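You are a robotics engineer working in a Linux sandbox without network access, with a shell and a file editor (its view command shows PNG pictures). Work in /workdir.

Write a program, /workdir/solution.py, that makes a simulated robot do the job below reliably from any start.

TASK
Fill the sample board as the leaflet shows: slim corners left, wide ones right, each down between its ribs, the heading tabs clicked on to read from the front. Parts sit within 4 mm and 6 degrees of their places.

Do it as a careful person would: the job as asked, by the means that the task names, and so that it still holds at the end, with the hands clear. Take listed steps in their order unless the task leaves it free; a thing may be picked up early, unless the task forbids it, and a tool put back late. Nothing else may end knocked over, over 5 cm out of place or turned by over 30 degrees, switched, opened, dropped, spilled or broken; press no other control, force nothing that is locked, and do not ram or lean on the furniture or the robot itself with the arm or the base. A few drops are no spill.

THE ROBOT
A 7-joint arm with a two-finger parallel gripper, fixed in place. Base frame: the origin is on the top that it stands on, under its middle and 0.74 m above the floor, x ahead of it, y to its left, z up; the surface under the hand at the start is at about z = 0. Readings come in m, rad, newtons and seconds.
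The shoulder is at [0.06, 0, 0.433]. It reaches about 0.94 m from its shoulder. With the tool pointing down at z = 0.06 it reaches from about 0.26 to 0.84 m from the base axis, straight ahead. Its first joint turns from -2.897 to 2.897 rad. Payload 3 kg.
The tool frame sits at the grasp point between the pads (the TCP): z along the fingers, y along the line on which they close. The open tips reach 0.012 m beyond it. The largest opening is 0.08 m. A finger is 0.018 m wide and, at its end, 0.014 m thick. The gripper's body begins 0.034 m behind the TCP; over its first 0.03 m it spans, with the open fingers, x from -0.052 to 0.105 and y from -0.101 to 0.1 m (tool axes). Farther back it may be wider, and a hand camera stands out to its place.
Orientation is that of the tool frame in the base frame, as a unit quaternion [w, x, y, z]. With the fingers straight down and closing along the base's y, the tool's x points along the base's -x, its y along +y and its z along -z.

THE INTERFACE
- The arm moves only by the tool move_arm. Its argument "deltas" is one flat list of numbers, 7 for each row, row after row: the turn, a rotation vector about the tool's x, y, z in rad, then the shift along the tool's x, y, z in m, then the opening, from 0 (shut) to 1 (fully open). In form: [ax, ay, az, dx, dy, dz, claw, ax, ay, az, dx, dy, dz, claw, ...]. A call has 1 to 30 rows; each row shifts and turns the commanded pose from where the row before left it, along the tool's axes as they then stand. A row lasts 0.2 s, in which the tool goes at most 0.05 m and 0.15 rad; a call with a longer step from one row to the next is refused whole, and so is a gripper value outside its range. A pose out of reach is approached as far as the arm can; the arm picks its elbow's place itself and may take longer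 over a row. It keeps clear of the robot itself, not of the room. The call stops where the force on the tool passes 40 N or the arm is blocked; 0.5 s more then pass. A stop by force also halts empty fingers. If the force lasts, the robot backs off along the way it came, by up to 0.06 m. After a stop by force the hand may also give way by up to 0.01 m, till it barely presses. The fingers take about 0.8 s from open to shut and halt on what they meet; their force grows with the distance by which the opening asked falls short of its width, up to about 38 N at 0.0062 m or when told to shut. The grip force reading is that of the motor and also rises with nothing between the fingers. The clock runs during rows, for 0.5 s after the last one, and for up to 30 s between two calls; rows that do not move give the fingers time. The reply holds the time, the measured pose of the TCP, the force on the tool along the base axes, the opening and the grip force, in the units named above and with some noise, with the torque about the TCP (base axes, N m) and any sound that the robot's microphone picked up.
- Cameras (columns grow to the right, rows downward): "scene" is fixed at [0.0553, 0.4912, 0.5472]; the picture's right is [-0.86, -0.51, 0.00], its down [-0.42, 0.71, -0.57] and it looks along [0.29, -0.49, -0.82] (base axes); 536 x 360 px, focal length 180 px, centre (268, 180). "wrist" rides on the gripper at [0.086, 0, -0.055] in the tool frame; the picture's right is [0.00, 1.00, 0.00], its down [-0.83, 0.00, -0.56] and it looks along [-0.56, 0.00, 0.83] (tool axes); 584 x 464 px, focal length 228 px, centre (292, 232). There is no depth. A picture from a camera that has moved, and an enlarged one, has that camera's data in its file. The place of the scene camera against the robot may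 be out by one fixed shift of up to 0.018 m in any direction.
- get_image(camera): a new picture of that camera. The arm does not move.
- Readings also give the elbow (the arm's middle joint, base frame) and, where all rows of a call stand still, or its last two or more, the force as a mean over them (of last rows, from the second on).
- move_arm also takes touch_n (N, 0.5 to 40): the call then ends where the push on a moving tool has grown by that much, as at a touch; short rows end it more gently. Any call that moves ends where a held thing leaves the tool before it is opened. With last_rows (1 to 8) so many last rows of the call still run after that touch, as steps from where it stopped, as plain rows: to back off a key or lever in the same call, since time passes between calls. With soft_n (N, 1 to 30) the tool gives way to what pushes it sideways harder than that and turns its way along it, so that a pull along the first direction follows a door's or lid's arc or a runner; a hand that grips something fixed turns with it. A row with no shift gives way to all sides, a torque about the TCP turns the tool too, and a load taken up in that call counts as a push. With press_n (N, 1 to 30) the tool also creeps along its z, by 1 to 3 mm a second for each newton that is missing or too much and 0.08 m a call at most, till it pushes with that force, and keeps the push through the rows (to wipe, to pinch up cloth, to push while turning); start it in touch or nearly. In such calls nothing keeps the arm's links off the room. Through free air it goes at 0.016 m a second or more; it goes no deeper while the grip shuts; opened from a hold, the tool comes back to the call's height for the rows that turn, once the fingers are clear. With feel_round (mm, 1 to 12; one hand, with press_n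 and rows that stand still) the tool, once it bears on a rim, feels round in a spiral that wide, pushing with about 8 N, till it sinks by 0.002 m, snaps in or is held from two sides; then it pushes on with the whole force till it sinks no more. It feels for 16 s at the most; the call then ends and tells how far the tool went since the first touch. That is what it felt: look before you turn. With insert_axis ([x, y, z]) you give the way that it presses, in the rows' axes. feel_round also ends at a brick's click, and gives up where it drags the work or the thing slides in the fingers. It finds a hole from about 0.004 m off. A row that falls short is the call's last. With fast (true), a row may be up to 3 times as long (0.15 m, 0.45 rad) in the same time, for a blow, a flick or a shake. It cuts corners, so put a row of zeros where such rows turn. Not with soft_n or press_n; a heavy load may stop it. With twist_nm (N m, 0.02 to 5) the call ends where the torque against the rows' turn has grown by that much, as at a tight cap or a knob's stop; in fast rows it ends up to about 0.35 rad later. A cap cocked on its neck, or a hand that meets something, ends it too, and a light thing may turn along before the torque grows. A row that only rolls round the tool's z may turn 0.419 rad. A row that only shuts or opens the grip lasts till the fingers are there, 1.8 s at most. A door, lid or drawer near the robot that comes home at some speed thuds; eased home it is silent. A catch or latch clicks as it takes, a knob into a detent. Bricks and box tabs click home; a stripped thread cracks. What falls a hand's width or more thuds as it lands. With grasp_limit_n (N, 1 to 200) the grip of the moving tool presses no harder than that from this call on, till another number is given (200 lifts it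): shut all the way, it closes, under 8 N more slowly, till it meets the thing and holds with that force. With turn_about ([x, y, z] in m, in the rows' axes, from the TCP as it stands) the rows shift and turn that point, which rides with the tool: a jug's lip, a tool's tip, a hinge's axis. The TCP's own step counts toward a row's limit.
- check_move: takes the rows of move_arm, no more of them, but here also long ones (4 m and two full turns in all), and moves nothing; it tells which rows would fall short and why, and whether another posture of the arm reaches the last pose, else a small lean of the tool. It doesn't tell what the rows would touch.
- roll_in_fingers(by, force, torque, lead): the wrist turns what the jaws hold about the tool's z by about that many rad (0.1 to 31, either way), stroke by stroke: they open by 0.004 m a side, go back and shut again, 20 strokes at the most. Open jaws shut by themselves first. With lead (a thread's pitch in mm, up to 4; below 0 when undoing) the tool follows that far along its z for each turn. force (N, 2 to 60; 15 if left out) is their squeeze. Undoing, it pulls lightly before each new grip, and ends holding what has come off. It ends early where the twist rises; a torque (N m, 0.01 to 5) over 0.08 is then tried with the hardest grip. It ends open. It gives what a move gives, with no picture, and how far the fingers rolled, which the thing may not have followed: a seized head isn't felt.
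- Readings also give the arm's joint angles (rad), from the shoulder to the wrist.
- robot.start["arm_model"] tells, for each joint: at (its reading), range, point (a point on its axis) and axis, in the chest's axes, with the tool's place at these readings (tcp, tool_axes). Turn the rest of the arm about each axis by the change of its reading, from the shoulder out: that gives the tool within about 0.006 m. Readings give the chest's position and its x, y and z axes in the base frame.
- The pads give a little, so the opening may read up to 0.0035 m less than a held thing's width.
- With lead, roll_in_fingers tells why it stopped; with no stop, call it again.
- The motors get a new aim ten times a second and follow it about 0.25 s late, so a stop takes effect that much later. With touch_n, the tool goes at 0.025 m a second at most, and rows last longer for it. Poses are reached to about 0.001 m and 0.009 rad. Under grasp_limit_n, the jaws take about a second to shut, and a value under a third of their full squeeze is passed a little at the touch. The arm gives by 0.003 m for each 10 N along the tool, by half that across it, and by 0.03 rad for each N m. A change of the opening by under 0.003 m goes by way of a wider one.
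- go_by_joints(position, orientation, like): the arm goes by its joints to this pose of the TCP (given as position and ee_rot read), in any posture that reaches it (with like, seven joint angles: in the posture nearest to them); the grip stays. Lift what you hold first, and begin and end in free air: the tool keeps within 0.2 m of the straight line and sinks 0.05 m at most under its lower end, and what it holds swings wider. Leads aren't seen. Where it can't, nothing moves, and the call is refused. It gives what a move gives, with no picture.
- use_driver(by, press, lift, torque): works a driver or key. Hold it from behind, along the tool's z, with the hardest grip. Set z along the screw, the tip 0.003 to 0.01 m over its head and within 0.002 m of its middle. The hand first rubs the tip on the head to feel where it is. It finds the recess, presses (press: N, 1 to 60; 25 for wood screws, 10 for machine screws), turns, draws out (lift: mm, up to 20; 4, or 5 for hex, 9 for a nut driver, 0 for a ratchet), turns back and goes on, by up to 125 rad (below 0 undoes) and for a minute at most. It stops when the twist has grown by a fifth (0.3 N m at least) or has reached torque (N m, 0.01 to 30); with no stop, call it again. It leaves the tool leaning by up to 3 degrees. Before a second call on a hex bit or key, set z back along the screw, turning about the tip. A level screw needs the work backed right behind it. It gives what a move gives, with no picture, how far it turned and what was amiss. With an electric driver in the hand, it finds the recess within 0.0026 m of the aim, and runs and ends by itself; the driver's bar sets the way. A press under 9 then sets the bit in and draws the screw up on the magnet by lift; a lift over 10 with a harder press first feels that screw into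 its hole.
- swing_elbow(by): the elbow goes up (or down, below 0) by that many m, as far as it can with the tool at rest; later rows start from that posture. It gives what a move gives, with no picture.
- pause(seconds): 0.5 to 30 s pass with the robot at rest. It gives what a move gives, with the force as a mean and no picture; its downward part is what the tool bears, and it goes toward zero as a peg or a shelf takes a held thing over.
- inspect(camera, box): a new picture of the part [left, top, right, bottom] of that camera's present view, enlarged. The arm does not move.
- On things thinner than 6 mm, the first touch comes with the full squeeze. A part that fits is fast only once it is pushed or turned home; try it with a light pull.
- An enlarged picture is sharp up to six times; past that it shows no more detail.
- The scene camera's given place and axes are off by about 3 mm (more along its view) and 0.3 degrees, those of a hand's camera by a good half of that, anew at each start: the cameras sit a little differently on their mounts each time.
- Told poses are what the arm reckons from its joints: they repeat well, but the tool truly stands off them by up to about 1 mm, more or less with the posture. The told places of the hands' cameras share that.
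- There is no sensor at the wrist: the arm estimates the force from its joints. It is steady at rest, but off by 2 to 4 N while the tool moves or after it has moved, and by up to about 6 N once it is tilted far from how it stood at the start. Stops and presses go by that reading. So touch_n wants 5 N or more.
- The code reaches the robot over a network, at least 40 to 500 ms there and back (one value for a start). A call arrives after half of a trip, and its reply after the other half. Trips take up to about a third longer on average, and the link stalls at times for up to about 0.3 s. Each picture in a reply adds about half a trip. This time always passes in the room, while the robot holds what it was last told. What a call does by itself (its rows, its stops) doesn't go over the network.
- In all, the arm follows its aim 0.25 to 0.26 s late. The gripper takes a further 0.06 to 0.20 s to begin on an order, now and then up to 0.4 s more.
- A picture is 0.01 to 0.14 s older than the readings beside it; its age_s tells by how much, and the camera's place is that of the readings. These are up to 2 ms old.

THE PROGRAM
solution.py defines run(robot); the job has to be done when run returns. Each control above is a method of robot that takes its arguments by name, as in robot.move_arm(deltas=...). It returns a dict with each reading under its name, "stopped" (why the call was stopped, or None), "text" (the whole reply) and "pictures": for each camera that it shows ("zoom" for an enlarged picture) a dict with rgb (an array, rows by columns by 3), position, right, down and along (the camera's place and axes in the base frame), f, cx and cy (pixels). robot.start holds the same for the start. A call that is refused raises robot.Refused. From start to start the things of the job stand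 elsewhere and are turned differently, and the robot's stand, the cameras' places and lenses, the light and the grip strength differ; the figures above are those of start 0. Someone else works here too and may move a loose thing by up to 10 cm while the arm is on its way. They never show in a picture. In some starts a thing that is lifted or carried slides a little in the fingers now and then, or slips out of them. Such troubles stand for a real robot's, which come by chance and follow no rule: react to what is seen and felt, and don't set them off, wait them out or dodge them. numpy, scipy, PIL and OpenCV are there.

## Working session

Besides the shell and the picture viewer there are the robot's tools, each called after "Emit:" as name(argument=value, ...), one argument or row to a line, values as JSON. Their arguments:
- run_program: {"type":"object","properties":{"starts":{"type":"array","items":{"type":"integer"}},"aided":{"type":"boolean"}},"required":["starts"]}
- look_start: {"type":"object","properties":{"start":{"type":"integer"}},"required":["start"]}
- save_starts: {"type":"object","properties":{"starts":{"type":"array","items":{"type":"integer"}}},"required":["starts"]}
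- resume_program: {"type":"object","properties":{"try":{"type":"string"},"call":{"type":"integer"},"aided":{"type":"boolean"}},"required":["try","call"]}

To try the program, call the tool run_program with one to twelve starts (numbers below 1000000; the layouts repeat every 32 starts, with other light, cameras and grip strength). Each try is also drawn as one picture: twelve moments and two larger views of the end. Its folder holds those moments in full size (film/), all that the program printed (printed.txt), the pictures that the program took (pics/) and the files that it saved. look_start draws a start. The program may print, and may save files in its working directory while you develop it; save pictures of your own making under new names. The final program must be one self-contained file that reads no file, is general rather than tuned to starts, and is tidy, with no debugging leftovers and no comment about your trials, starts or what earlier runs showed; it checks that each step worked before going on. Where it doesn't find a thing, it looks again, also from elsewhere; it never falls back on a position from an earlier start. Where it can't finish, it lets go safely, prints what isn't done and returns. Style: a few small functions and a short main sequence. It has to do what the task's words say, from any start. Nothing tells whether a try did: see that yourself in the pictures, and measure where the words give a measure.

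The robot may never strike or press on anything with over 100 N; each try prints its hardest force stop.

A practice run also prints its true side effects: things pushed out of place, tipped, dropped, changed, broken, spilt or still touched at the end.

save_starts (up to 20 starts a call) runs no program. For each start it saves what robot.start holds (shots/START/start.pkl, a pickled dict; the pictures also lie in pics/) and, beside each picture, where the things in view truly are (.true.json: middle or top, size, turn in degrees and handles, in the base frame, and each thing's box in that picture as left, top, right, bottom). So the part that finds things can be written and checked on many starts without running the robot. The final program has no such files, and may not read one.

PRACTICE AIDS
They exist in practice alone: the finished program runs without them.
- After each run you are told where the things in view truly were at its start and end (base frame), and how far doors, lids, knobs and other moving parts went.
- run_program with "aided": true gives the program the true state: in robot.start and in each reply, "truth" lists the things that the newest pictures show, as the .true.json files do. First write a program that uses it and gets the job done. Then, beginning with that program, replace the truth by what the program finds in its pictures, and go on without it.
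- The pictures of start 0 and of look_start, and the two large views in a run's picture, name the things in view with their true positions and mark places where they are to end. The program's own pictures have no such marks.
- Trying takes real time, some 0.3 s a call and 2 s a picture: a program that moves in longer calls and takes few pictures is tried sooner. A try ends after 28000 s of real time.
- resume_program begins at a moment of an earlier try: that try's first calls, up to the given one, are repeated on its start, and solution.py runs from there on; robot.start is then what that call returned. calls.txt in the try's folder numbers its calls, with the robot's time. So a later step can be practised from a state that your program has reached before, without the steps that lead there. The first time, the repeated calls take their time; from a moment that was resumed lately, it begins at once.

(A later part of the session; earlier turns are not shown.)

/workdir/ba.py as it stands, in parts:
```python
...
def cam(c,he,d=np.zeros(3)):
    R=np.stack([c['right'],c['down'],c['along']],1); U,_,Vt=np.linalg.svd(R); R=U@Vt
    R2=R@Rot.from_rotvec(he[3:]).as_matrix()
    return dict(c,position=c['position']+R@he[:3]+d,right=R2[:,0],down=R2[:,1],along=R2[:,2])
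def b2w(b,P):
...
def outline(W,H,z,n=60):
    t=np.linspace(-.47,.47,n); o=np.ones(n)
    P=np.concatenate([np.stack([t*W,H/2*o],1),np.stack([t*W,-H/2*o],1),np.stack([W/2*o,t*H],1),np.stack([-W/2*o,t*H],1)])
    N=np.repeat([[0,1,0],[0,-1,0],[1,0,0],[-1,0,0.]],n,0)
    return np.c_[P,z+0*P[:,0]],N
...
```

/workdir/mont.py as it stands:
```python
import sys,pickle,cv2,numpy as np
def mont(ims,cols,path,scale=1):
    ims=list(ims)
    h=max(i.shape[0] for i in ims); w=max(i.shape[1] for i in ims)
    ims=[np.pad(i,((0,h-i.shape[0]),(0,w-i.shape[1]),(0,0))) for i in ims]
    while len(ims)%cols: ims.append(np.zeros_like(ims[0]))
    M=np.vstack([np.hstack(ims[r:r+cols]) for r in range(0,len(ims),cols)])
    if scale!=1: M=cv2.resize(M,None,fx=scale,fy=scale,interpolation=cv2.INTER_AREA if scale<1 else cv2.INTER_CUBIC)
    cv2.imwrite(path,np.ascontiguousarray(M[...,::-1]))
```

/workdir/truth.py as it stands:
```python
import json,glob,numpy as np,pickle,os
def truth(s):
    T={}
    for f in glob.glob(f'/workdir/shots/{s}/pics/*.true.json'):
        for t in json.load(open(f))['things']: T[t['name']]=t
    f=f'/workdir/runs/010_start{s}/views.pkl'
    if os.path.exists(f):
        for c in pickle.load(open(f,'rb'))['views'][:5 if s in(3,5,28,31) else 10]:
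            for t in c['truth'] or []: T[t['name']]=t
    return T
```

View /workdir/v/a.png

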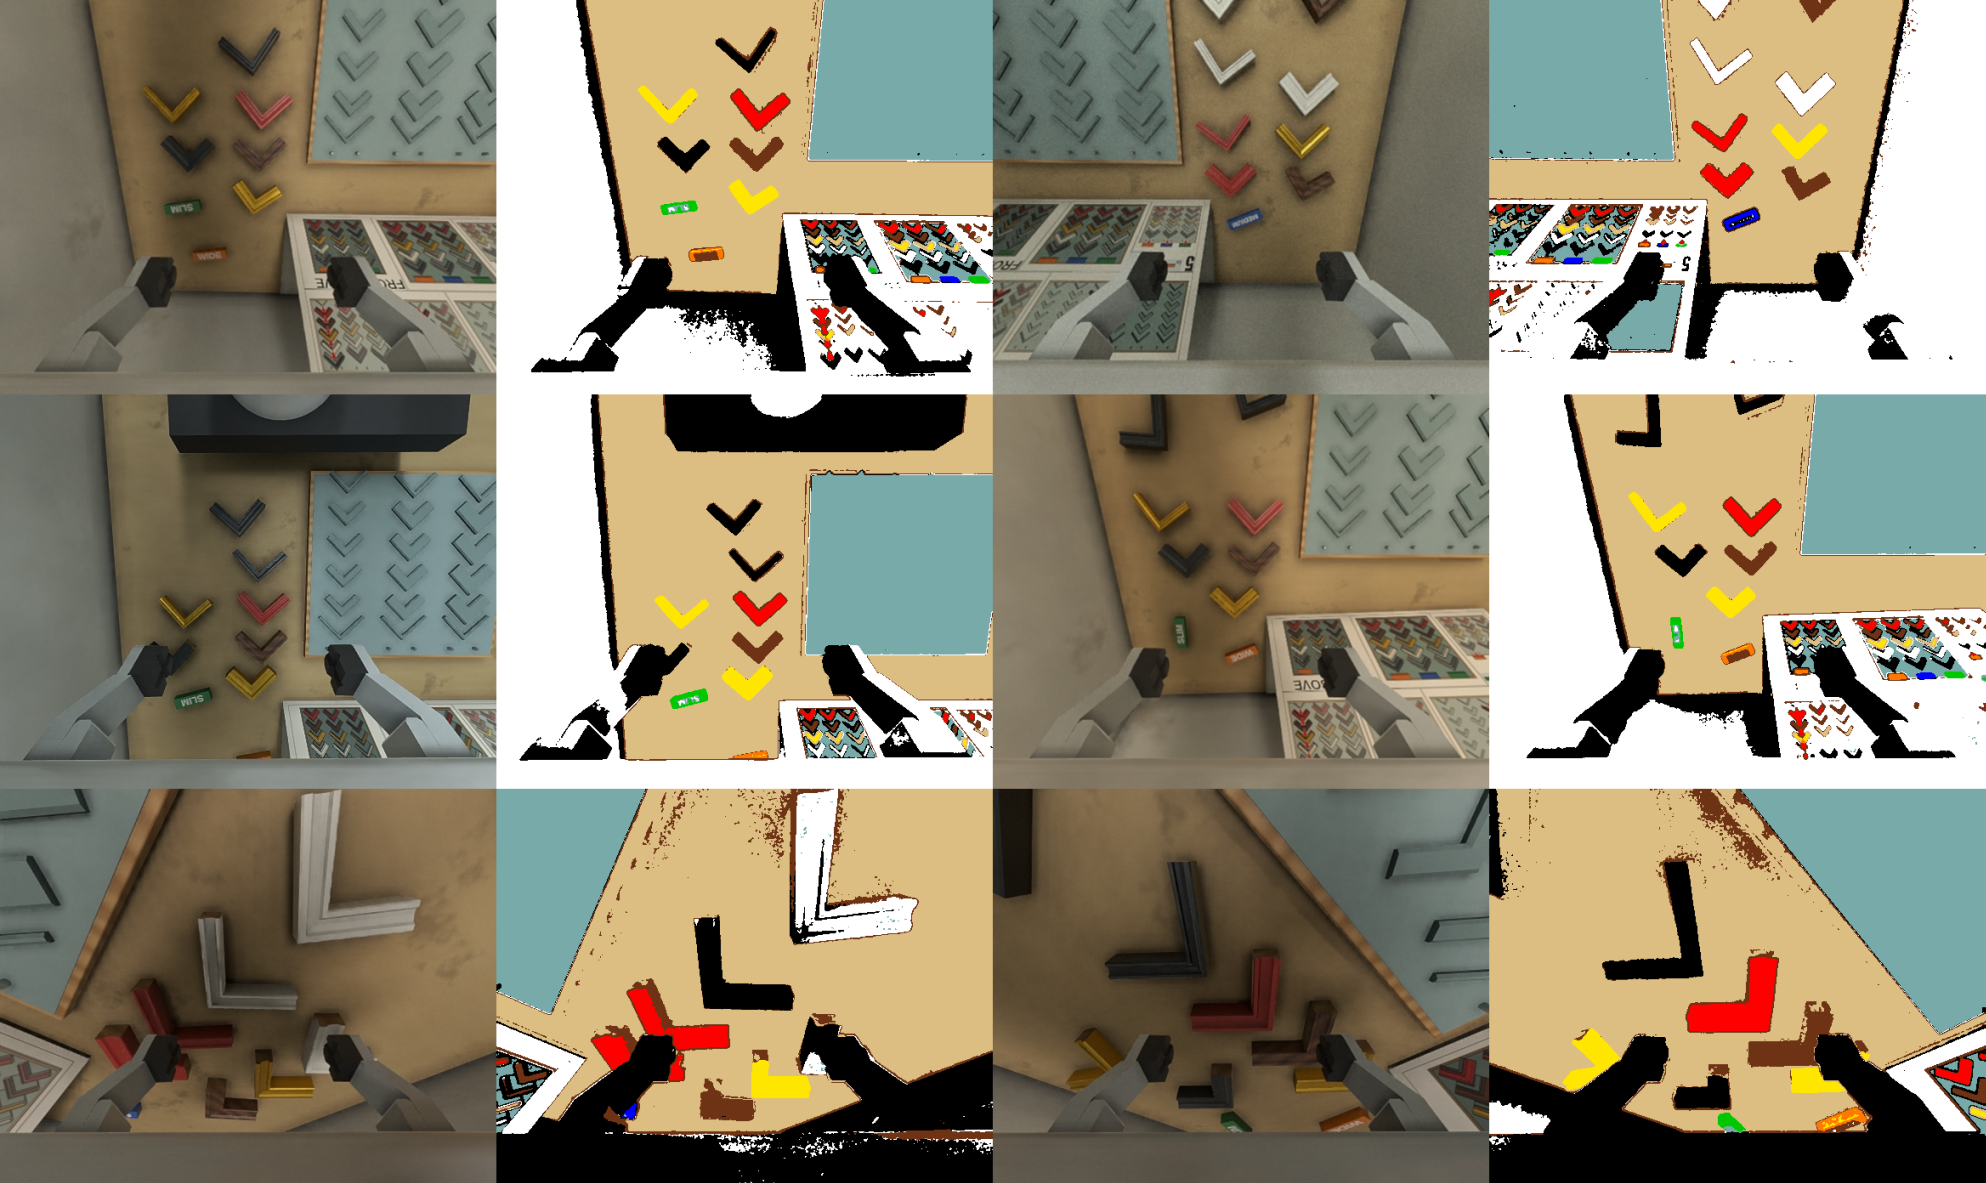

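```bash
cd /workdir
cat > p1_model.py <<'E'
"""Fills the corner sample board. The hand camera finds the board, the room and the pieces;
each piece is then picked, checked in the hand, put in its place and checked again."""
from dataclasses import dataclass
from itertools import product

import cv2
import numpy as np
from scipy.optimize import least_squares, linear_sum_assignment
from scipy.spatial.transform import Rotation

# Lengths are in m. A pose is (x, y, z, yaw, pitch). The board's frame has x to the back and y to the left.
FELT_HALF, FELT_Z, RIM, RIB = np.array([0.1525, 0.162]), 0.014, 0.006, 0.005
COLUMNS = (("slim", 0.012, 0.108, "green"), ("medium", 0.017, 0.0, "blue"), ("wide", 0.022, -0.108, "orange"))
ROWS = (("red", -0.0894), ("brown", -0.0387), ("gold", 0.012), ("white", 0.0627), ("black", 0.1134))
LEG, TAB_LENGTH, TAB_WIDTH, TAB_HEIGHT, PEG_ROW = 0.066, 0.068, 0.020, 0.013, 0.1402
LEAFLET_HEIGHT, LEAFLET_DEPTH = 0.265, 0.193

SHOULDER = np.array([0.06, 0.0, 0.433])
FLIP = np.diag([-1.0, 1.0, -1.0, 1.0])  # from the hand's frame (z up the fingers, camera at -x) to the tool's
PLATE = ((-0.15, 0.146), (-0.13, 0.217), (0.07, 0.10))
HAND = (((-0.022, 0.022), (-0.104, 0.104), (0.034, 0.105)),   # body
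        ((-0.112, 0.055), (-0.018, 0.018), (0.045, 0.085)),   # camera and bracket
        ((-0.045, 0.045), (-0.045, 0.045), (0.105, 0.290)),   # flange
        ((-0.070, 0.0), (-0.070, 0.0), (0.110, 0.155)))       # handle

# Each colour is a line from sheen to shade: log red/green, log blue/green, log brightness against the ground.
SHADES = {"table": ((0.15, -0.29, 0.3), (0.15, -0.29, -0.9)),
          "felt": ((-0.12, 0.01, 0.3), (-0.14, 0.0, -0.8)),
          "black": ((-0.03, 0.02, -0.2), (-0.03, 0.01, -1.8)),
          "white": ((0.0, -0.02, 0.9), (0.0, -0.02, 0.1)),
          "gold": ((0.03, -0.5, 0.5), (0.25, -1.2, -0.5)),
          "brown": ((0.14, -0.06, -0.1), (0.38, -0.3, -1.0)),
          "red": ((0.43, 0.0, 0.1), (1.2, -0.1, -0.8)),
          "green": ((-0.3, -0.15, 0.0), (-0.9, -0.4, -0.8)),
          "blue": ((-0.25, 0.3, 0.0), (-0.7, 0.7, -0.8)),
          "orange": ((0.45, -0.35, 0.2), (0.8, -0.8, -0.4))}


@dataclass(eq=False)
class Piece:
    """A corner (origin at its outer apex, legs along x and y) or a tab (origin in its middle, x up its text)."""
    name: str
    colour: str
    width: float
    outline: np.ndarray  # a row for each side, anticlockwise: start x, start y, height, whether it is painted
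    goal: np.ndarray
    text: str = ""
    pose: np.ndarray = None


def list_pieces(board):
    """The pieces in the leaflet's order; a column is filled from the front, which leaves room for the fingers."""
    corners, tabs = [], []
    a, b = TAB_WIDTH / 2, TAB_LENGTH / 2
    for size, w, y, tab_colour in COLUMNS:
        vee = np.array([(0, 0, 0.0166, 1), (LEG, 0, 0.015, 0), (LEG, w, 0.015, 1),
                        (w, w, 0.015, 1), (w, LEG, 0.015, 0), (0, LEG, 0.0166, 1)])
        corners += [Piece(f"{size} {colour} corner", colour, w, vee, compose(board, (x, y, FELT_Z, 0.75 * np.pi, 0)))
                    for colour, x in ROWS]
        block = np.array([(u, v, TAB_HEIGHT, 1) for u, v in ((-a, -b), (a, -b), (a, b), (-a, b))])
        tabs.append(Piece(f"{size} tab", tab_colour, TAB_WIDTH, block,
                          compose(board, (PEG_ROW, y, FELT_Z, 0, 0)), size.upper()))
    return corners + tabs


# ---------------------------------------------------------------- geometry

def frame(pose):
    """The 4 x 4 matrix of a pose, or of each of many."""
    pose = np.asarray(pose, float)
    matrix = np.zeros(pose.shape[:-1] + (4, 4))
    matrix[..., :3, :3] = Rotation.from_euler("ZY", pose[..., 3:]).as_matrix()
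    matrix[..., :3, 3], matrix[..., 3, 3] = pose[..., :3], 1
    return matrix


def carry(matrix, points):
    return points @ np.swapaxes(matrix[..., :3, :3], -1, -2) + matrix[..., None, :3, 3]


def local(pose, points):
    return carry(np.linalg.inv(frame(pose)), points)


def compose(level, pose):
    """A pose that is given in the frame of a level one, in the base frame."""
    pose = np.asarray(pose, float)
    return np.r_[carry(frame(level), pose[None, :3])[0], level[3] + pose[3], pose[4]]


def wrap(angle):
    return (angle + np.pi) % (2 * np.pi) - np.pi


def up(pose, height):
    return pose + np.array([0, 0, height, 0, 0])


def lattice(box, step):
    """Points that fill a box, which is given by its range along each axis."""
    axes = [np.linspace(low, high, int(np.ceil((high - low) / step)) + 1) for low, high in box]
    return np.stack(np.meshgrid(*axes, indexing="ij"), -1).reshape(-1, len(box))


def fingers(opening):
    """Boxes round the tips and the shanks of both fingers."""
    gap = opening / 2
    return [box for s in (1, -1) for box in (
        ((-0.009, 0.009), sorted((s * gap, s * (gap + 0.014))), (-0.012, 0.007)),
        ((-0.011, 0.011), sorted((s * (gap + 0.003), s * (gap + 0.028))), (0.012, 0.04)))]


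E
cat > p2_see.py <<'E'
# ---------------------------------------------------------------- seeing

def tints(rgb):
    log = np.log(cv2.GaussianBlur(np.float32(rgb), (0, 0), 0.7) + 6)
    return np.dstack([log[..., 0] - log[..., 1], log[..., 2] - log[..., 1], log.mean(-1)])


def nearest_shade(tint, brightness_weight):
    """For each pixel, the number of the colour that it is most like."""
    weight = np.float32([1, 1, brightness_weight])
    gaps = []
    for start, end in np.float32(list(SHADES.values())) * weight:
        offset, line = tint * weight - start, end - start
        share = np.clip(offset @ line / (line @ line + 1e-9), 0, 1)
        gaps.append(np.square(offset - share[..., None] * line).sum(-1))
    return np.argmin(gaps, 0)


class View:
    """A picture of the hand camera, sorted into colours, with what the hand hides left out."""

    def __init__(self, picture, hand, opening, grey, mount):
        self.told = np.eye(4)
        self.told[:3] = np.transpose([picture[key] for key in ("right", "down", "along", "position")])
        self.focal, self.centre = picture["f"], np.array([picture["cx"], picture["cy"]]) - 0.5
        self.remount(mount)
        self.tint = tints(picture["rgb"]) - grey
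        self.clear = np.ones(self.tint.shape[:2], np.float32)
        for box in fingers(opening) + [((-0.022, 0.022), (-0.104, 0.104), (0.036, 0.06))]:
            self.hide(carry(hand, lattice(box, 1)))
        ground = self.clear * (nearest_shade(self.tint, 0) < 2)
        light, weight = (cv2.GaussianBlur(image, (0, 0), 20) for image in (ground * self.tint[..., 2], ground))
        self.tint[..., 2] -= light / (weight + 1e-6)
        self.label = nearest_shade(self.tint, 0.2)

    def remount(self, mount):
        """Corrects the camera's told place by a shift and a turn in its own axes."""
        error = np.eye(4)
        error[:3, :3], error[:3, 3] = Rotation.from_rotvec(mount[3:]).as_matrix(), mount[:3]
        self.camera = self.told @ error
        self.eye = self.camera[:3, 3]

    def pixels(self, points):
        seen = (points - self.eye) @ self.camera[:3, :3]
        return self.centre + self.focal * seen[..., :2] / np.maximum(seen[..., 2:], 0.01)

    def on_plane(self, pixels, z):
        rays = np.c_[(pixels - self.centre) / self.focal, np.ones(len(pixels))] @ self.camera[:3, :3].T
        return self.eye + rays * (z - self.eye[2]) / rays[:, 2:]

    def hide(self, points):
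        hull = cv2.convexHull(np.int32(self.pixels(points).round()))
        cv2.fillConvexPoly(self.clear, hull, 0)
        cv2.polylines(self.clear, [hull], True, 0, 5)

    def paint(self, colour):
        return cv2.GaussianBlur(np.float32(self.label == list(SHADES).index(colour)), (0, 0), 0.8)

    def read(self, image, points):
        """The values of an image at points (rows by columns by 3) of the room; 0 outside the picture."""
        return cv2.remap(image, np.float32(self.pixels(points)), None, cv2.INTER_LINEAR)


def floor_grid(pose, half, step):
    """A square of level points round a pose, in rows along its x and columns along its y."""
    points = carry(frame(pose), lattice(((-half, half), (-half, half), (0, 0)), step))
    side = round(len(points) ** 0.5)
    return points.reshape(side, side, 3)


def largest_patch(mask, trim):
    """The largest connected part of a mask that is at least trim cells across."""
    mask = cv2.morphologyEx(np.uint8(mask), cv2.MORPH_OPEN, np.ones((trim, trim), np.uint8))
    count, labels, stats, _ = cv2.connectedComponentsWithStats(mask)
    return labels == (1 + stats[1:, cv2.CC_STAT_AREA].argmax() if count > 1 else -1)


def spot_board(view):
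    """The rough pose of the board, or None unless all its felt is in view."""
    grid = floor_grid((*view.eye[:2], FELT_Z, 0, 0), 0.6, 0.003)
    felt = grid[largest_patch(view.read(view.paint("felt") * view.clear, grid) > 0.5, 5)]
    if len(felt) < 4:
        return None
    centre, size, degrees = cv2.minAreaRect(np.float32(felt[:, :2]))
    if np.abs(np.sort(size) - 2 * FELT_HALF).max() > 0.02:
        return None
    yaw = np.radians(degrees) + (size[0] > size[1]) * np.pi / 2
    return np.array([*centre, 0, wrap(yaw + np.pi * (np.cos(yaw - bearing(centre)) < 0)), 0])


def felt_border(view):
    """The places in the picture, finer than a pixel, where felt or grey turns into wood."""
    warmth = view.tint[..., 0] - view.tint[..., 1] - 0.17
    clear = cv2.erode(view.clear, np.ones((21, 21)))
    found = []
    for du, dv in ((1, 0), (0, 1)):
        here, there = warmth[:-1, :-1], np.roll(warmth, (-dv, -du), (0, 1))[:-1, :-1]
        v, u = np.nonzero((here * there < 0) & (clear[:-1, :-1] > 0))
        share = here[v, u] / (here[v, u] - there[v, u])
        found.append(np.c_[u + share * du, v + share * dv])
    return np.concatenate(found)


def calibrate(views, board):
    """Fits the camera's mount and the board's pose to the felt's border. Also gives the misfit, in pixels."""
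    def misfit(x, view, pixels):
        view.remount(x[:6])
        points = view.on_plane(pixels, FELT_Z)
        outside = (np.abs(local((x[6], x[7], 0, x[8], 0), points)[:, :2]) - FELT_HALF).max(1)
        return outside * view.focal / np.linalg.norm(points - view.eye, axis=1) - 100 * x[9]

    def misfits(x, edges):
        return np.concatenate([misfit(x, view, pixels) for view, pixels in edges] + [x[:6] / 0.01])

    x = np.r_[np.zeros(6), board[[0, 1, 3]], 0]
    borders = [(view, felt_border(view)) for view in views]
    for reach in (12, 4, 1.5):
        edges = [(view, pixels[np.abs(misfit(x, view, pixels)) < reach]) for view, pixels in borders]
        x = least_squares(misfits, x, args=(edges,), loss="cauchy", f_scale=reach / 5, x_scale=0.001).x
    return x[:6], np.array([x[6], x[7], 0, x[8], 0]), np.median(np.abs(misfits(x, edges)))


def bearing(point):
    return np.arctan2(point[1] - SHOULDER[1], point[0] - SHOULDER[0])


E
cat > off.py <<'E'
import pickle,glob,numpy as np,cv2,time
from mont import mont
for f in sorted(glob.glob('p[0-9]_*.py')): exec(compile(open(f).read(),f,'exec'))
def handM(c):
    q=c['q']; M=np.eye(4); M[:3,:3]=Rotation.from_quat([q[1],q[2],q[3],q[0]]).as_matrix(); M[:3,3]=c['p']; return M@FLIP
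def load(s):
    P=pickle.load(open(f'runs/010_start{s}/views.pkl','rb'))['views']
    grey=np.median(tints(P[0]['rgb'])[-10:],(0,1))
    return P,grey
E
cat > t.py <<'E'
from off import *
from truth import truth
for s in (1,3,5,7,10,17,18,24,27,28,30,31):
    P,grey=load(s); t=time.time()
    V=[View(c,handM(c),.08,grey,np.zeros(6)) for c in P[:6]]; t1=time.time()-t
    b=spot_board(V[0]); T=truth(s)['sample board']
    print(s,T['centre'][:2],T['yaw']+90,None if b is None else (b[[0,1,3]]*[1,1,57.3]).round(3),round(t1,1))
    for idx in ([0,1,2,3],[0,1,2,3,4,5]):
        t=time.time();m,b2,e=calibrate([V[i] for i in idx],b)
        print('    ',(m*1000).round(1),(b2[[0,1,3]]*[1000,1000,57.3]).round(2),round(e,3),round(time.time()-t,1))
E
python t.py
```

```text
1 [0.293, 0.234] 1.0 [0.293 0.239 0.744] 1.3
     [-1.1 -2.4  2.2 -0.6 -4.5  0.1] [292.35 235.     0.74] 0.067 0.1
     [-1.  -2.   2.1  0.3 -4.5  0.8] [292.36 235.14   0.68] 0.076 0.2
3 [0.347, -0.163] -49.0 [  0.347  -0.161 -49.402] 1.3
     [ 0.3 -0.8 -1.8 -1.5 -1.3  1. ] [ 347.16 -162.93  -49.48] 0.09 0.1
     [ 0.7 -0.  -2.5 -1.1 -2.7  4.2] [ 347.1  -163.47  -49.7 ] 0.189 0.3
5 [0.367, -0.073] -1.0 [ 0.365 -0.074  0.   ] 1.4
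     [ 0.1  1.3 -2.4  0.2  3.4 -2.2] [367.24 -72.69  -0.83] 0.089 0.1
     [ 1.   1.4 -2.6 -0.4  1.1  0.8] [367.47 -72.79  -1.01] 0.125 0.2
7 [0.344, 0.331] -1.0 [0.345 0.335 0.   ] 1.3
     [ 0.2 -1.4 -0.3  0.7 -3.4  1.9] [343.98 332.78  -0.77] 0.064 0.1
     [ 0.1 -1.2 -0.2  1.4 -3.5  2.2] [343.82 332.7   -0.79] 0.083 0.2
10 [0.272, 0.28] 4.0 [0.27  0.276 4.268] 1.3
     [ 0.3  0.9 -1.4 -1.4  0.4  1.6] [272.01 278.21   4.35] 0.061 0.2
     [ 0.6  1.4 -1.4 -0.4 -0.1  1.6] [272.08 278.34   4.34] 0.08 0.2
17 [0.302, 0.231] 0.0 [0.301 0.229 0.   ] 1.3
     [-1.   1.3  3.2 -1.6  3.5  5.6] [ 3.0318e+02  2.3041e+02 -7.0000e-02] 0.057 0.1
     [-0.8  1.2  3.1 -1.7  3.2  5. ] [ 3.0312e+02  2.3045e+02 -3.0000e-02] 0.068 0.2
18 [0.361, 0.132] 2.0 [0.36  0.13  1.818] 1.3
     [-1.6  0.3 -3.2 -0.3  4.3 -0.2] [359.72 131.85   1.96] 0.077 0.1
     [-1.5  0.3 -3.8 -0.2  4.1 -1.5] [359.72 131.84   1.98] 0.089 0.2
24 [0.292, 0.279] 0.0 [0.292 0.275 0.623] 1.3
     [-0.1 -0.3 -5.2  0.2  0.6  3.3] [2.9156e+02 2.7954e+02 1.6000e-01] 0.073 0.1
     [-0.1 -0.  -5.1  0.5  0.4  3.7] [2.9171e+02 2.7947e+02 1.2000e-01] 0.081 0.2
27 [0.27, 0.283] 0.0 [ 0.267  0.285 -0.764] 1.3
     [-0.1 -0.1  0.4 -1.1 -2.5  0.1] [270.66 283.22  -0.48] 0.061 0.1
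     [-0.2 -0.2  0.6 -1.5 -2.3  0.4] [270.74 283.13  -0.49] 0.071 0.2
28 [0.354, -0.066] -5.0 [ 0.353 -0.066 -4.97 ] 1.3
     [-1.  -1.  -1.8 -2.9  1.9  0.4] [354.03 -66.93  -4.94] 0.078 0.1
     [ 0.5 -0.9 -2.1 -2.2  0.  -7.6] [354.28 -66.8   -4.5 ] 0.105 0.2
30 [0.288, 0.238] -2.0 [ 0.287  0.239 -1.591] 1.3
     [-1.5 -0.1  0.6  2.6  0.5  1.5] [287.16 238.1   -1.87] 0.091 0.1
     [-1.6 -0.1  0.6  2.5  0.7  1.2] [287.22 238.13  -1.86] 0.087 0.2
31 [0.369, 0.036] -1.0 [ 0.372  0.034 -0.744] 1.3
     [ 2.6 -0.2 -0.8  4.6  1.9 -2.9] [370.38  36.74  -0.48] 0.083 0.1
     [  2.   -0.4  -0.3   4.9   4.1 -11. ] [370.18  36.81  -0.  ] 0.1 0.2
```

```bash
cd /workdir; python - <<'E'
s=open('p2_see.py').read()
b='''def bearing(point):
    return np.arctan2(point[1] - SHOULDER[1], point[0] - SHOULDER[0])


'''
s=s.replace(b,'')
s+='''class Room:
    """The table between its walls and the leaflet on it, as a map of heights."""
    CELL, HALF = 0.001, 0.9

    def __init__(self, views, board):
        self.board = board
        grid = floor_grid(board, 0.8, 0.004)
        wood = np.max([view.read(view.paint("table") * view.clear, grid) for view in views], 0) > 0.6
        wood |= (np.abs(local(board, grid)[..., :2]) < FELT_HALF + 2 * RIM).all(-1)
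        table = grid[largest_patch(wood, 3)]
        self.axes = min(((0, 0, 0, board[3] + turn, 0) for turn in np.arange(-0.3, 0.3, 0.005)),
                        key=lambda axes: np.ptp(local(axes, table)[:, 1]))
        x, y, _ = local(self.axes, table).T
        self.back, self.right, self.left = x.max(), y.min(), y.max()
        x, y, _ = np.moveaxis(local(self.axes, grid), -1, 0)
        behind = (local(board, grid)[..., 0] > 0) & (x < self.back) & (y > self.right) & (y < self.left)
        leaflet = largest_patch(behind & ~wood, 9)
        self.foot, self.sides = x[leaflet].min(), (y[leaflet].min(), y[leaflet].max())
        self.wedge = carry(frame(self.axes), np.array([(self.foot + u, v, z) for v in self.sides for u, z in (
            (0, 0), (LEAFLET_DEPTH, 0), (LEAFLET_DEPTH, LEAFLET_HEIGHT))]))
        self.bare = self.draw_heights()

    def draw_heights(self):
        grid = floor_grid(np.zeros(5), self.HALF, self.CELL)
        x, y, _ = np.moveaxis(local(self.axes, grid), -1, 0)
        gap = 0.012
        heights = np.clip((x + gap - self.foot) / LEAFLET_DEPTH * LEAFLET_HEIGHT, 0, LEAFLET_HEIGHT + gap)
        heights *= (y > self.sides[0] - gap) & (y < self.sides[1] + gap)
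        heights[(x > self.back - gap) | (y < self.right + gap) | (y > self.left - gap)] = 2
        heights[(np.abs(local(self.board, grid)[..., :2]) < FELT_HALF + RIM + 0.002).all(-1)] = FELT_Z
        return np.float32(heights)

    def cells(self, points):
        last = len(self.bare) - 1
        return np.int32(np.clip((points[..., :2] + self.HALF) / self.CELL + 0.5, 0, last))

    def under(self, points, heights=None):
        cells = self.cells(points)
        return (self.bare if heights is None else heights)[cells[..., 0], cells[..., 1]]


def likeness(piece, matrices, sights, reach):
    """For each placing of a piece, from 0 to 1: how well its paint lies just inside its outline and not outside."""
    start, end = piece.outline[:, :2], np.roll(piece.outline[:, :2], -1, 0)
    lengths = np.linalg.norm(end - start, axis=1)
    side, share = np.transpose([(i, t) for i, n in enumerate(np.ceil(lengths / 0.009)) for t in (np.arange(n) + .5) / n])
    side = np.int32(side)
    along, (height, painted) = (end - start)[side], piece.outline[side, 2:].T
    tops = carry(matrices, np.c_[start[side] + share[:, None] * along, height])
    normals = np.c_[along[:, 1], -along[:, 0], 0 * side] / lengths[side, None] @ np.swapaxes(matrices[:, :3, :3], 1, 2)
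    total, weight = 0, 0
    for view, paint in sights:
        sight = view.eye - tops
        facing = (sight * normals).sum(-1) / sight[..., 2]
        flank = (facing > 0) * painted
        edges = tops - (flank * height)[..., None] * matrices[:, None, :3, 2]
        inside, outside = edges - reach * normals, edges + reach * normals
        # A flank that is seen at a grazing angle mirrors the ground, so its foot is a poor witness.
        trust = view.read(view.clear, inside) * view.read(view.clear, outside) * np.where(flank * (facing < 0.5), 0.3, 1)
        trust /= 1 + (np.linalg.norm(sight[..., :2], axis=-1) / sight[..., 2]) ** 4
        contrast = sum(view.read(paint, edges - k * reach * normals) - view.read(paint, edges + k * reach * normals)
                       for k in (0.5, 1)) / 2
        total, weight = total + (trust * contrast).sum(1), weight + trust.sum(1)
    return total / np.maximum(weight, 0.25 * len(side))


def fit(piece, sights, place, start, steps):
    """Climbs from a start to the pose whose placing best explains the pictures; gives it with its likeness."""
    moves = np.array(list(product(*[(0, -step, step) if step else (0,) for step in steps])))
    for scale in (4, 4, 2, 2, 2, 1, 1, 1, 0.5, 0.5, 0.25, 0.25):
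        trials = start + scale * moves
        start = trials[likeness(piece, place(trials), sights, max(0.0015 * scale, 0.002)).argmax()]
    return start, likeness(piece, place(start[None]), sights, 0.003)[0]


def search(pieces, views, room):
    """Finds the pieces of one colour anywhere on the table; the pose of one that isn't seen becomes None."""
    sights = [(view, view.paint(pieces[0].colour)) for view in views]
    grid = floor_grid(room.board, 0.7, 0.005)
    grid[..., 2] = room.under(grid)
    seen = np.sum([view.read(paint * view.clear, grid + (0, 0, 0.015)) for view, paint in sights], 0)
    seeds = grid[(seen > 0.5 * np.sum([view.read(view.clear, grid) for view in views], 0) + 0.1) & (grid[..., 2] < 0.02)]
    model, yaws = pieces[len(pieces) // 2], np.arange(0, 2 * np.pi, 0.2)
    poses = np.array([(*seed, yaw, 0) for seed in seeds for yaw in yaws]).reshape(-1, 5)
    if not model.text:
        poses[:, :3] = carry(frame(poses), np.array([(-0.008, -0.008, 0)]))[:, 0]
    scores = np.concatenate([likeness(model, frame(some), sights, 0.007)
                             for some in np.split(poses, range(5000, len(poses), 5000)) if len(some)] + [[]])
    found = []
    while len(found) < len(pieces) + 2 and scores.max(initial=0) > 0.2:
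        best = poses[scores.argmax()]
        scores[np.linalg.norm(poses[:, :2] - best[:2], axis=1) < 0.03] = 0
        found.append([fit(piece, sights, frame, best, (0.001, 0.001, 0, 0.02, 0)) for piece in pieces])
    for piece in pieces:
        piece.pose = None
    table = np.array([[score for _, score in fits] for fits in found]).reshape(-1, len(pieces))
    for spot, number in zip(*linear_sum_assignment(-table)):
        if table[spot, number] > 0.4:
            pieces[number].pose = found[spot][number][0]
    return table


'''
open('p2_see.py','w').write(s)
s=open('p1_model.py').read()
s=s.replace('def up(pose',b+'def up(pose')
open('p1_model.py','w').write(s)
E
cat >> off.py <<'E'
def true_pose(t,piece):
    a=np.radians(t['yaw']+90); c=np.array(t['centre'])
    if piece.text: return np.array([c[0],c[1],c[2]-.0065,wrap(a),0])
    ap=c[:2]+np.array([np.cos(a),np.sin(a)])*(.0467+.707*piece.width)/2
    return np.array([*ap,c[2]-.0085,wrap(a+.75*np.pi),0])
def tname(p): return p.colour+' heading tab' if p.text else p.name+' sample'
def draw(im,view,piece,M,col=(0,255,0),k=1):
    P=carry(M,piece.outline[:,:3]); cv2.polylines(im,[np.int32(((view.pixels(P)+.5)*k-.5)*16)],True,col,1,cv2.LINE_AA,4)
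E
cat > t.py <<'E'
from off import *
from truth import truth
import sys
np.set_printoptions(suppress=True,linewidth=200)
ims=[]
for s in map(int,sys.argv[1:]):
    P,grey=load(s)
    V=[View(c,handM(c),.08,grey,np.zeros(6)) for i,c in enumerate(P) if i not in(4,5)]
    b=spot_board(V[0]); T=truth(s)
    m,b,e=calibrate(V[:4],b)
    for v in V: v.remount(m)
    t=time.time(); room=Room(V,b); print(s,np.round([room.axes[3],room.back,room.right,room.left,room.foot,*room.sides],3),round(time.time()-t,1))
    for v in V: v.hide(room.wedge); v.hide(lattice(PLATE,1))
    pieces=list_pieces(b)
    for col in dict.fromkeys(p.colour for p in pieces):
        t=time.time(); ps=[p for p in pieces if p.colour==col]; tb=search(ps,V,room); out=[]
        for p in ps:
            if p.pose is None: out.append('NONE')
            elif tname(p) in T:
                d=p.pose-true_pose(T[tname(p)],p); out.append(np.round([d[0]*1e3,d[1]*1e3,np.degrees(wrap(d[3]))],1).tolist())
        print('  ',col,*out,(tb*100).astype(int).tolist(),round(time.time()-t,1))
E
python t.py 1 27 17
```

```text
1 [ 0.003  0.747 -0.276  0.746  0.635  0.042  0.459] 0.6
   red [-1.1, 1.7, 0.7] [-1.3, 1.0, 0.2] [-0.7, 1.3, 0.4] [[50, 64, 61], [56, 72, 50], [61, 45, 45], [38, 42, 33], [34, 38, 31]] 1.2
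   brown [-0.8, 0.8, -0.7] [-1.5, 1.8, 0.7] [-0.6, -0.8, -2.1] [[58, 69, 53], [43, 61, 57], [70, 45, 41], [26, 40, 42], [38, 42, 32]] 1.6
   gold [-1.7, 0.3, -0.1] [-0.2, 0.8, -0.6] [-0.4, 0.8, -0.2] [[52, 54, 68], [69, 58, 42], [43, 69, 49], [36, 48, 40], [39, 36, 35]] 1.2
   white [-1.3, 1.9, 0.8] [-0.7, 1.3, -0.1] [-0.5, 1.6, 0.2] [[43, 52, 63], [44, 58, 41], [63, 44, 42], [38, 44, 42], [39, 42, 42]] 2.2
   black [0.0, 2.9, -0.2] [-311.4, 337.4, -25.6] [-577.4, 443.3, 46.6] [[40, 49, 42], [50, 50, 43], [45, 53, 53], [46, 53, 52], [51, 40, 33]] 1.9
   green [[50], [29], [21]] 0.1
   blue NONE [[24], [20]] 0.1
   orange [[30], [48], [25]] 0.1
27 [ 0.002  0.697 -0.227  0.796  0.574  0.075  0.492] 0.5
   red [0.6, 1.3, 0.8] [1.6, 0.7, -0.1] [1.5, 1.0, 0.4] [[49, 64, 64], [51, 70, 48], [62, 43, 43], [29, 38, 38], [36, 40, 32]] 0.9
   brown [0.5, 1.1, 1.8] [0.8, 0.8, 0.4] [0.1, -0.1, -0.4] [[56, 69, 50], [37, 56, 58], [65, 43, 48], [35, 42, 33], [31, 38, 37]] 1.1
   gold [0.9, -1.4, 0.2] [1.2, 1.3, -0.1] [2.3, 0.1, -0.2] [[69, 56, 44], [41, 68, 50], [50, 52, 64], [34, 46, 42], [38, 37, 35]] 1.0
   white [1.0, 1.3, 0.6] [0.4, 0.4, 0.4] [1.3, 1.0, 0.2] [[64, 47, 39], [43, 50, 63], [49, 54, 42], [36, 40, 40], [39, 43, 43]] 2.6
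   black [3.7, -0.8, -0.2] [164.8, 17.6, 18.4] [-162.2, -22.2, -25.7] [[41, 49, 43], [50, 48, 46], [49, 38, 31], [37, 35, 36], [32, 38, 28]] 0.9
   green [[54], [27], [25]] 0.1
   blue [[55], [32]] 0.1
   orange NONE [[30], [33], [14]] 0.1
17 [-0.001  0.747 -0.273  0.747  0.627  0.027  0.443] 0.5
   red [1.4, -0.3, -0.5] [1.3, -0.6, 0.5] [1.2, 0.9, 0.4] [[50, 64, 67], [55, 73, 50], [66, 46, 45], [38, 42, 33], [29, 36, 37]] 0.9
   brown [0.2, 0.4, 1.2] [1.1, 0.7, 0.9] [0.6, 0.5, -0.8] [[59, 71, 52], [43, 58, 63], [70, 44, 46], [26, 38, 42], [38, 43, 34]] 1.0
   gold [1.7, -1.1, 1.8] [0.7, 0.4, -0.3] [2.8, -0.2, -0.1] [[69, 60, 46], [48, 69, 55], [52, 53, 65], [39, 38, 32], [36, 42, 37]] 0.9
   white [0.5, -0.4, -0.1] [0.6, -0.5, 0.0] [1.1, 0.9, 0.8] [[51, 66, 53], [41, 47, 59], [62, 45, 38], [34, 39, 41], [38, 41, 41]] 2.5
   black [2.5, -0.9, -0.8] [2.4, -0.1, -0.3] [1.5, 0.0, -0.3] [[43, 56, 54], [52, 56, 38], [57, 39, 31], [30, 38, 30], [26, 32, 30]] 1.3
   green [[66], [35], [26]] 0.1
   blue [[63], [63]] 0.1
   orange NONE [[25], [19], [24]] 0.1
```

```bash
cd /workdir; cat >> off.py <<'E'
SHOW=np.array([(220,190,130),(120,170,170),(0,0,0),(255,255,255),(255,230,0),(110,50,20),(255,0,0),(0,200,0),(0,0,255),(255,120,0)],np.uint8)
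def labim(v): return (SHOW[v.label]*(.5+.5*v.clear[...,None])+np.array([60,0,60])*(1-v.clear[...,None])).astype(np.uint8)
E
cat > t2.py <<'E'
from off import *
P,grey=load(1)
V=[View(c,handM(c),.08,grey,np.zeros(6)) for i,c in enumerate(P) if i not in(4,5)]
b=spot_board(V[0]);m,b,e=calibrate(V[:4],b)
for v in V: v.remount(m)
grid=floor_grid(b,.8,.004)
wood = np.max([view.read(view.paint("table") * view.clear, grid) for view in V], 0) > 0.6
room=Room(V,b)
for v in V: v.hide(room.wedge); v.hide(lattice(PLATE,1))
mont([labim(v) for v in V]+[np.repeat(np.uint8(wood*255)[...,None],3,2)],3,'v/a.png')
for s,i,u,v in((1,8,241,299),):
    w=V[6]; print(w.tint[292:307,241].round(2)); print(w.tint[236:252,215].round(2))
E
python t2.py
```

```text
[[ 0.34 -0.48 -0.53]
 [ 0.45 -0.67 -0.64]
 [ 0.55 -0.97 -0.77]
 [ 0.59 -1.02 -0.73]
 [ 0.52 -0.67 -0.39]
 [ 0.38 -0.36  0.01]
 [ 0.27 -0.19  0.28]
 [ 0.19 -0.12  0.39]
 [ 0.16 -0.1   0.41]
 [ 0.15 -0.11  0.41]
 [ 0.16 -0.12  0.4 ]
 [ 0.17 -0.13  0.4 ]
 [ 0.22 -0.17  0.32]
 [ 0.3  -0.28  0.11]
 [ 0.32 -0.38 -0.07]]
[[ 0.04 -0.39 -0.52]
 [-0.11 -0.53 -0.72]
 [-0.29 -0.5  -0.65]
 [-0.29 -0.35 -0.32]
 [-0.19 -0.22  0.03]
 [-0.1  -0.12  0.34]
 [-0.09 -0.12  0.37]
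 [-0.15 -0.2   0.11]
 [-0.27 -0.3  -0.16]
 [-0.35 -0.35 -0.25]
 [-0.39 -0.37 -0.28]
 [-0.41 -0.39 -0.3 ]
 [-0.42 -0.4  -0.3 ]
 [-0.36 -0.4  -0.31]
 [-0.22 -0.39 -0.31]
 [-0.04 -0.37 -0.31]]
```

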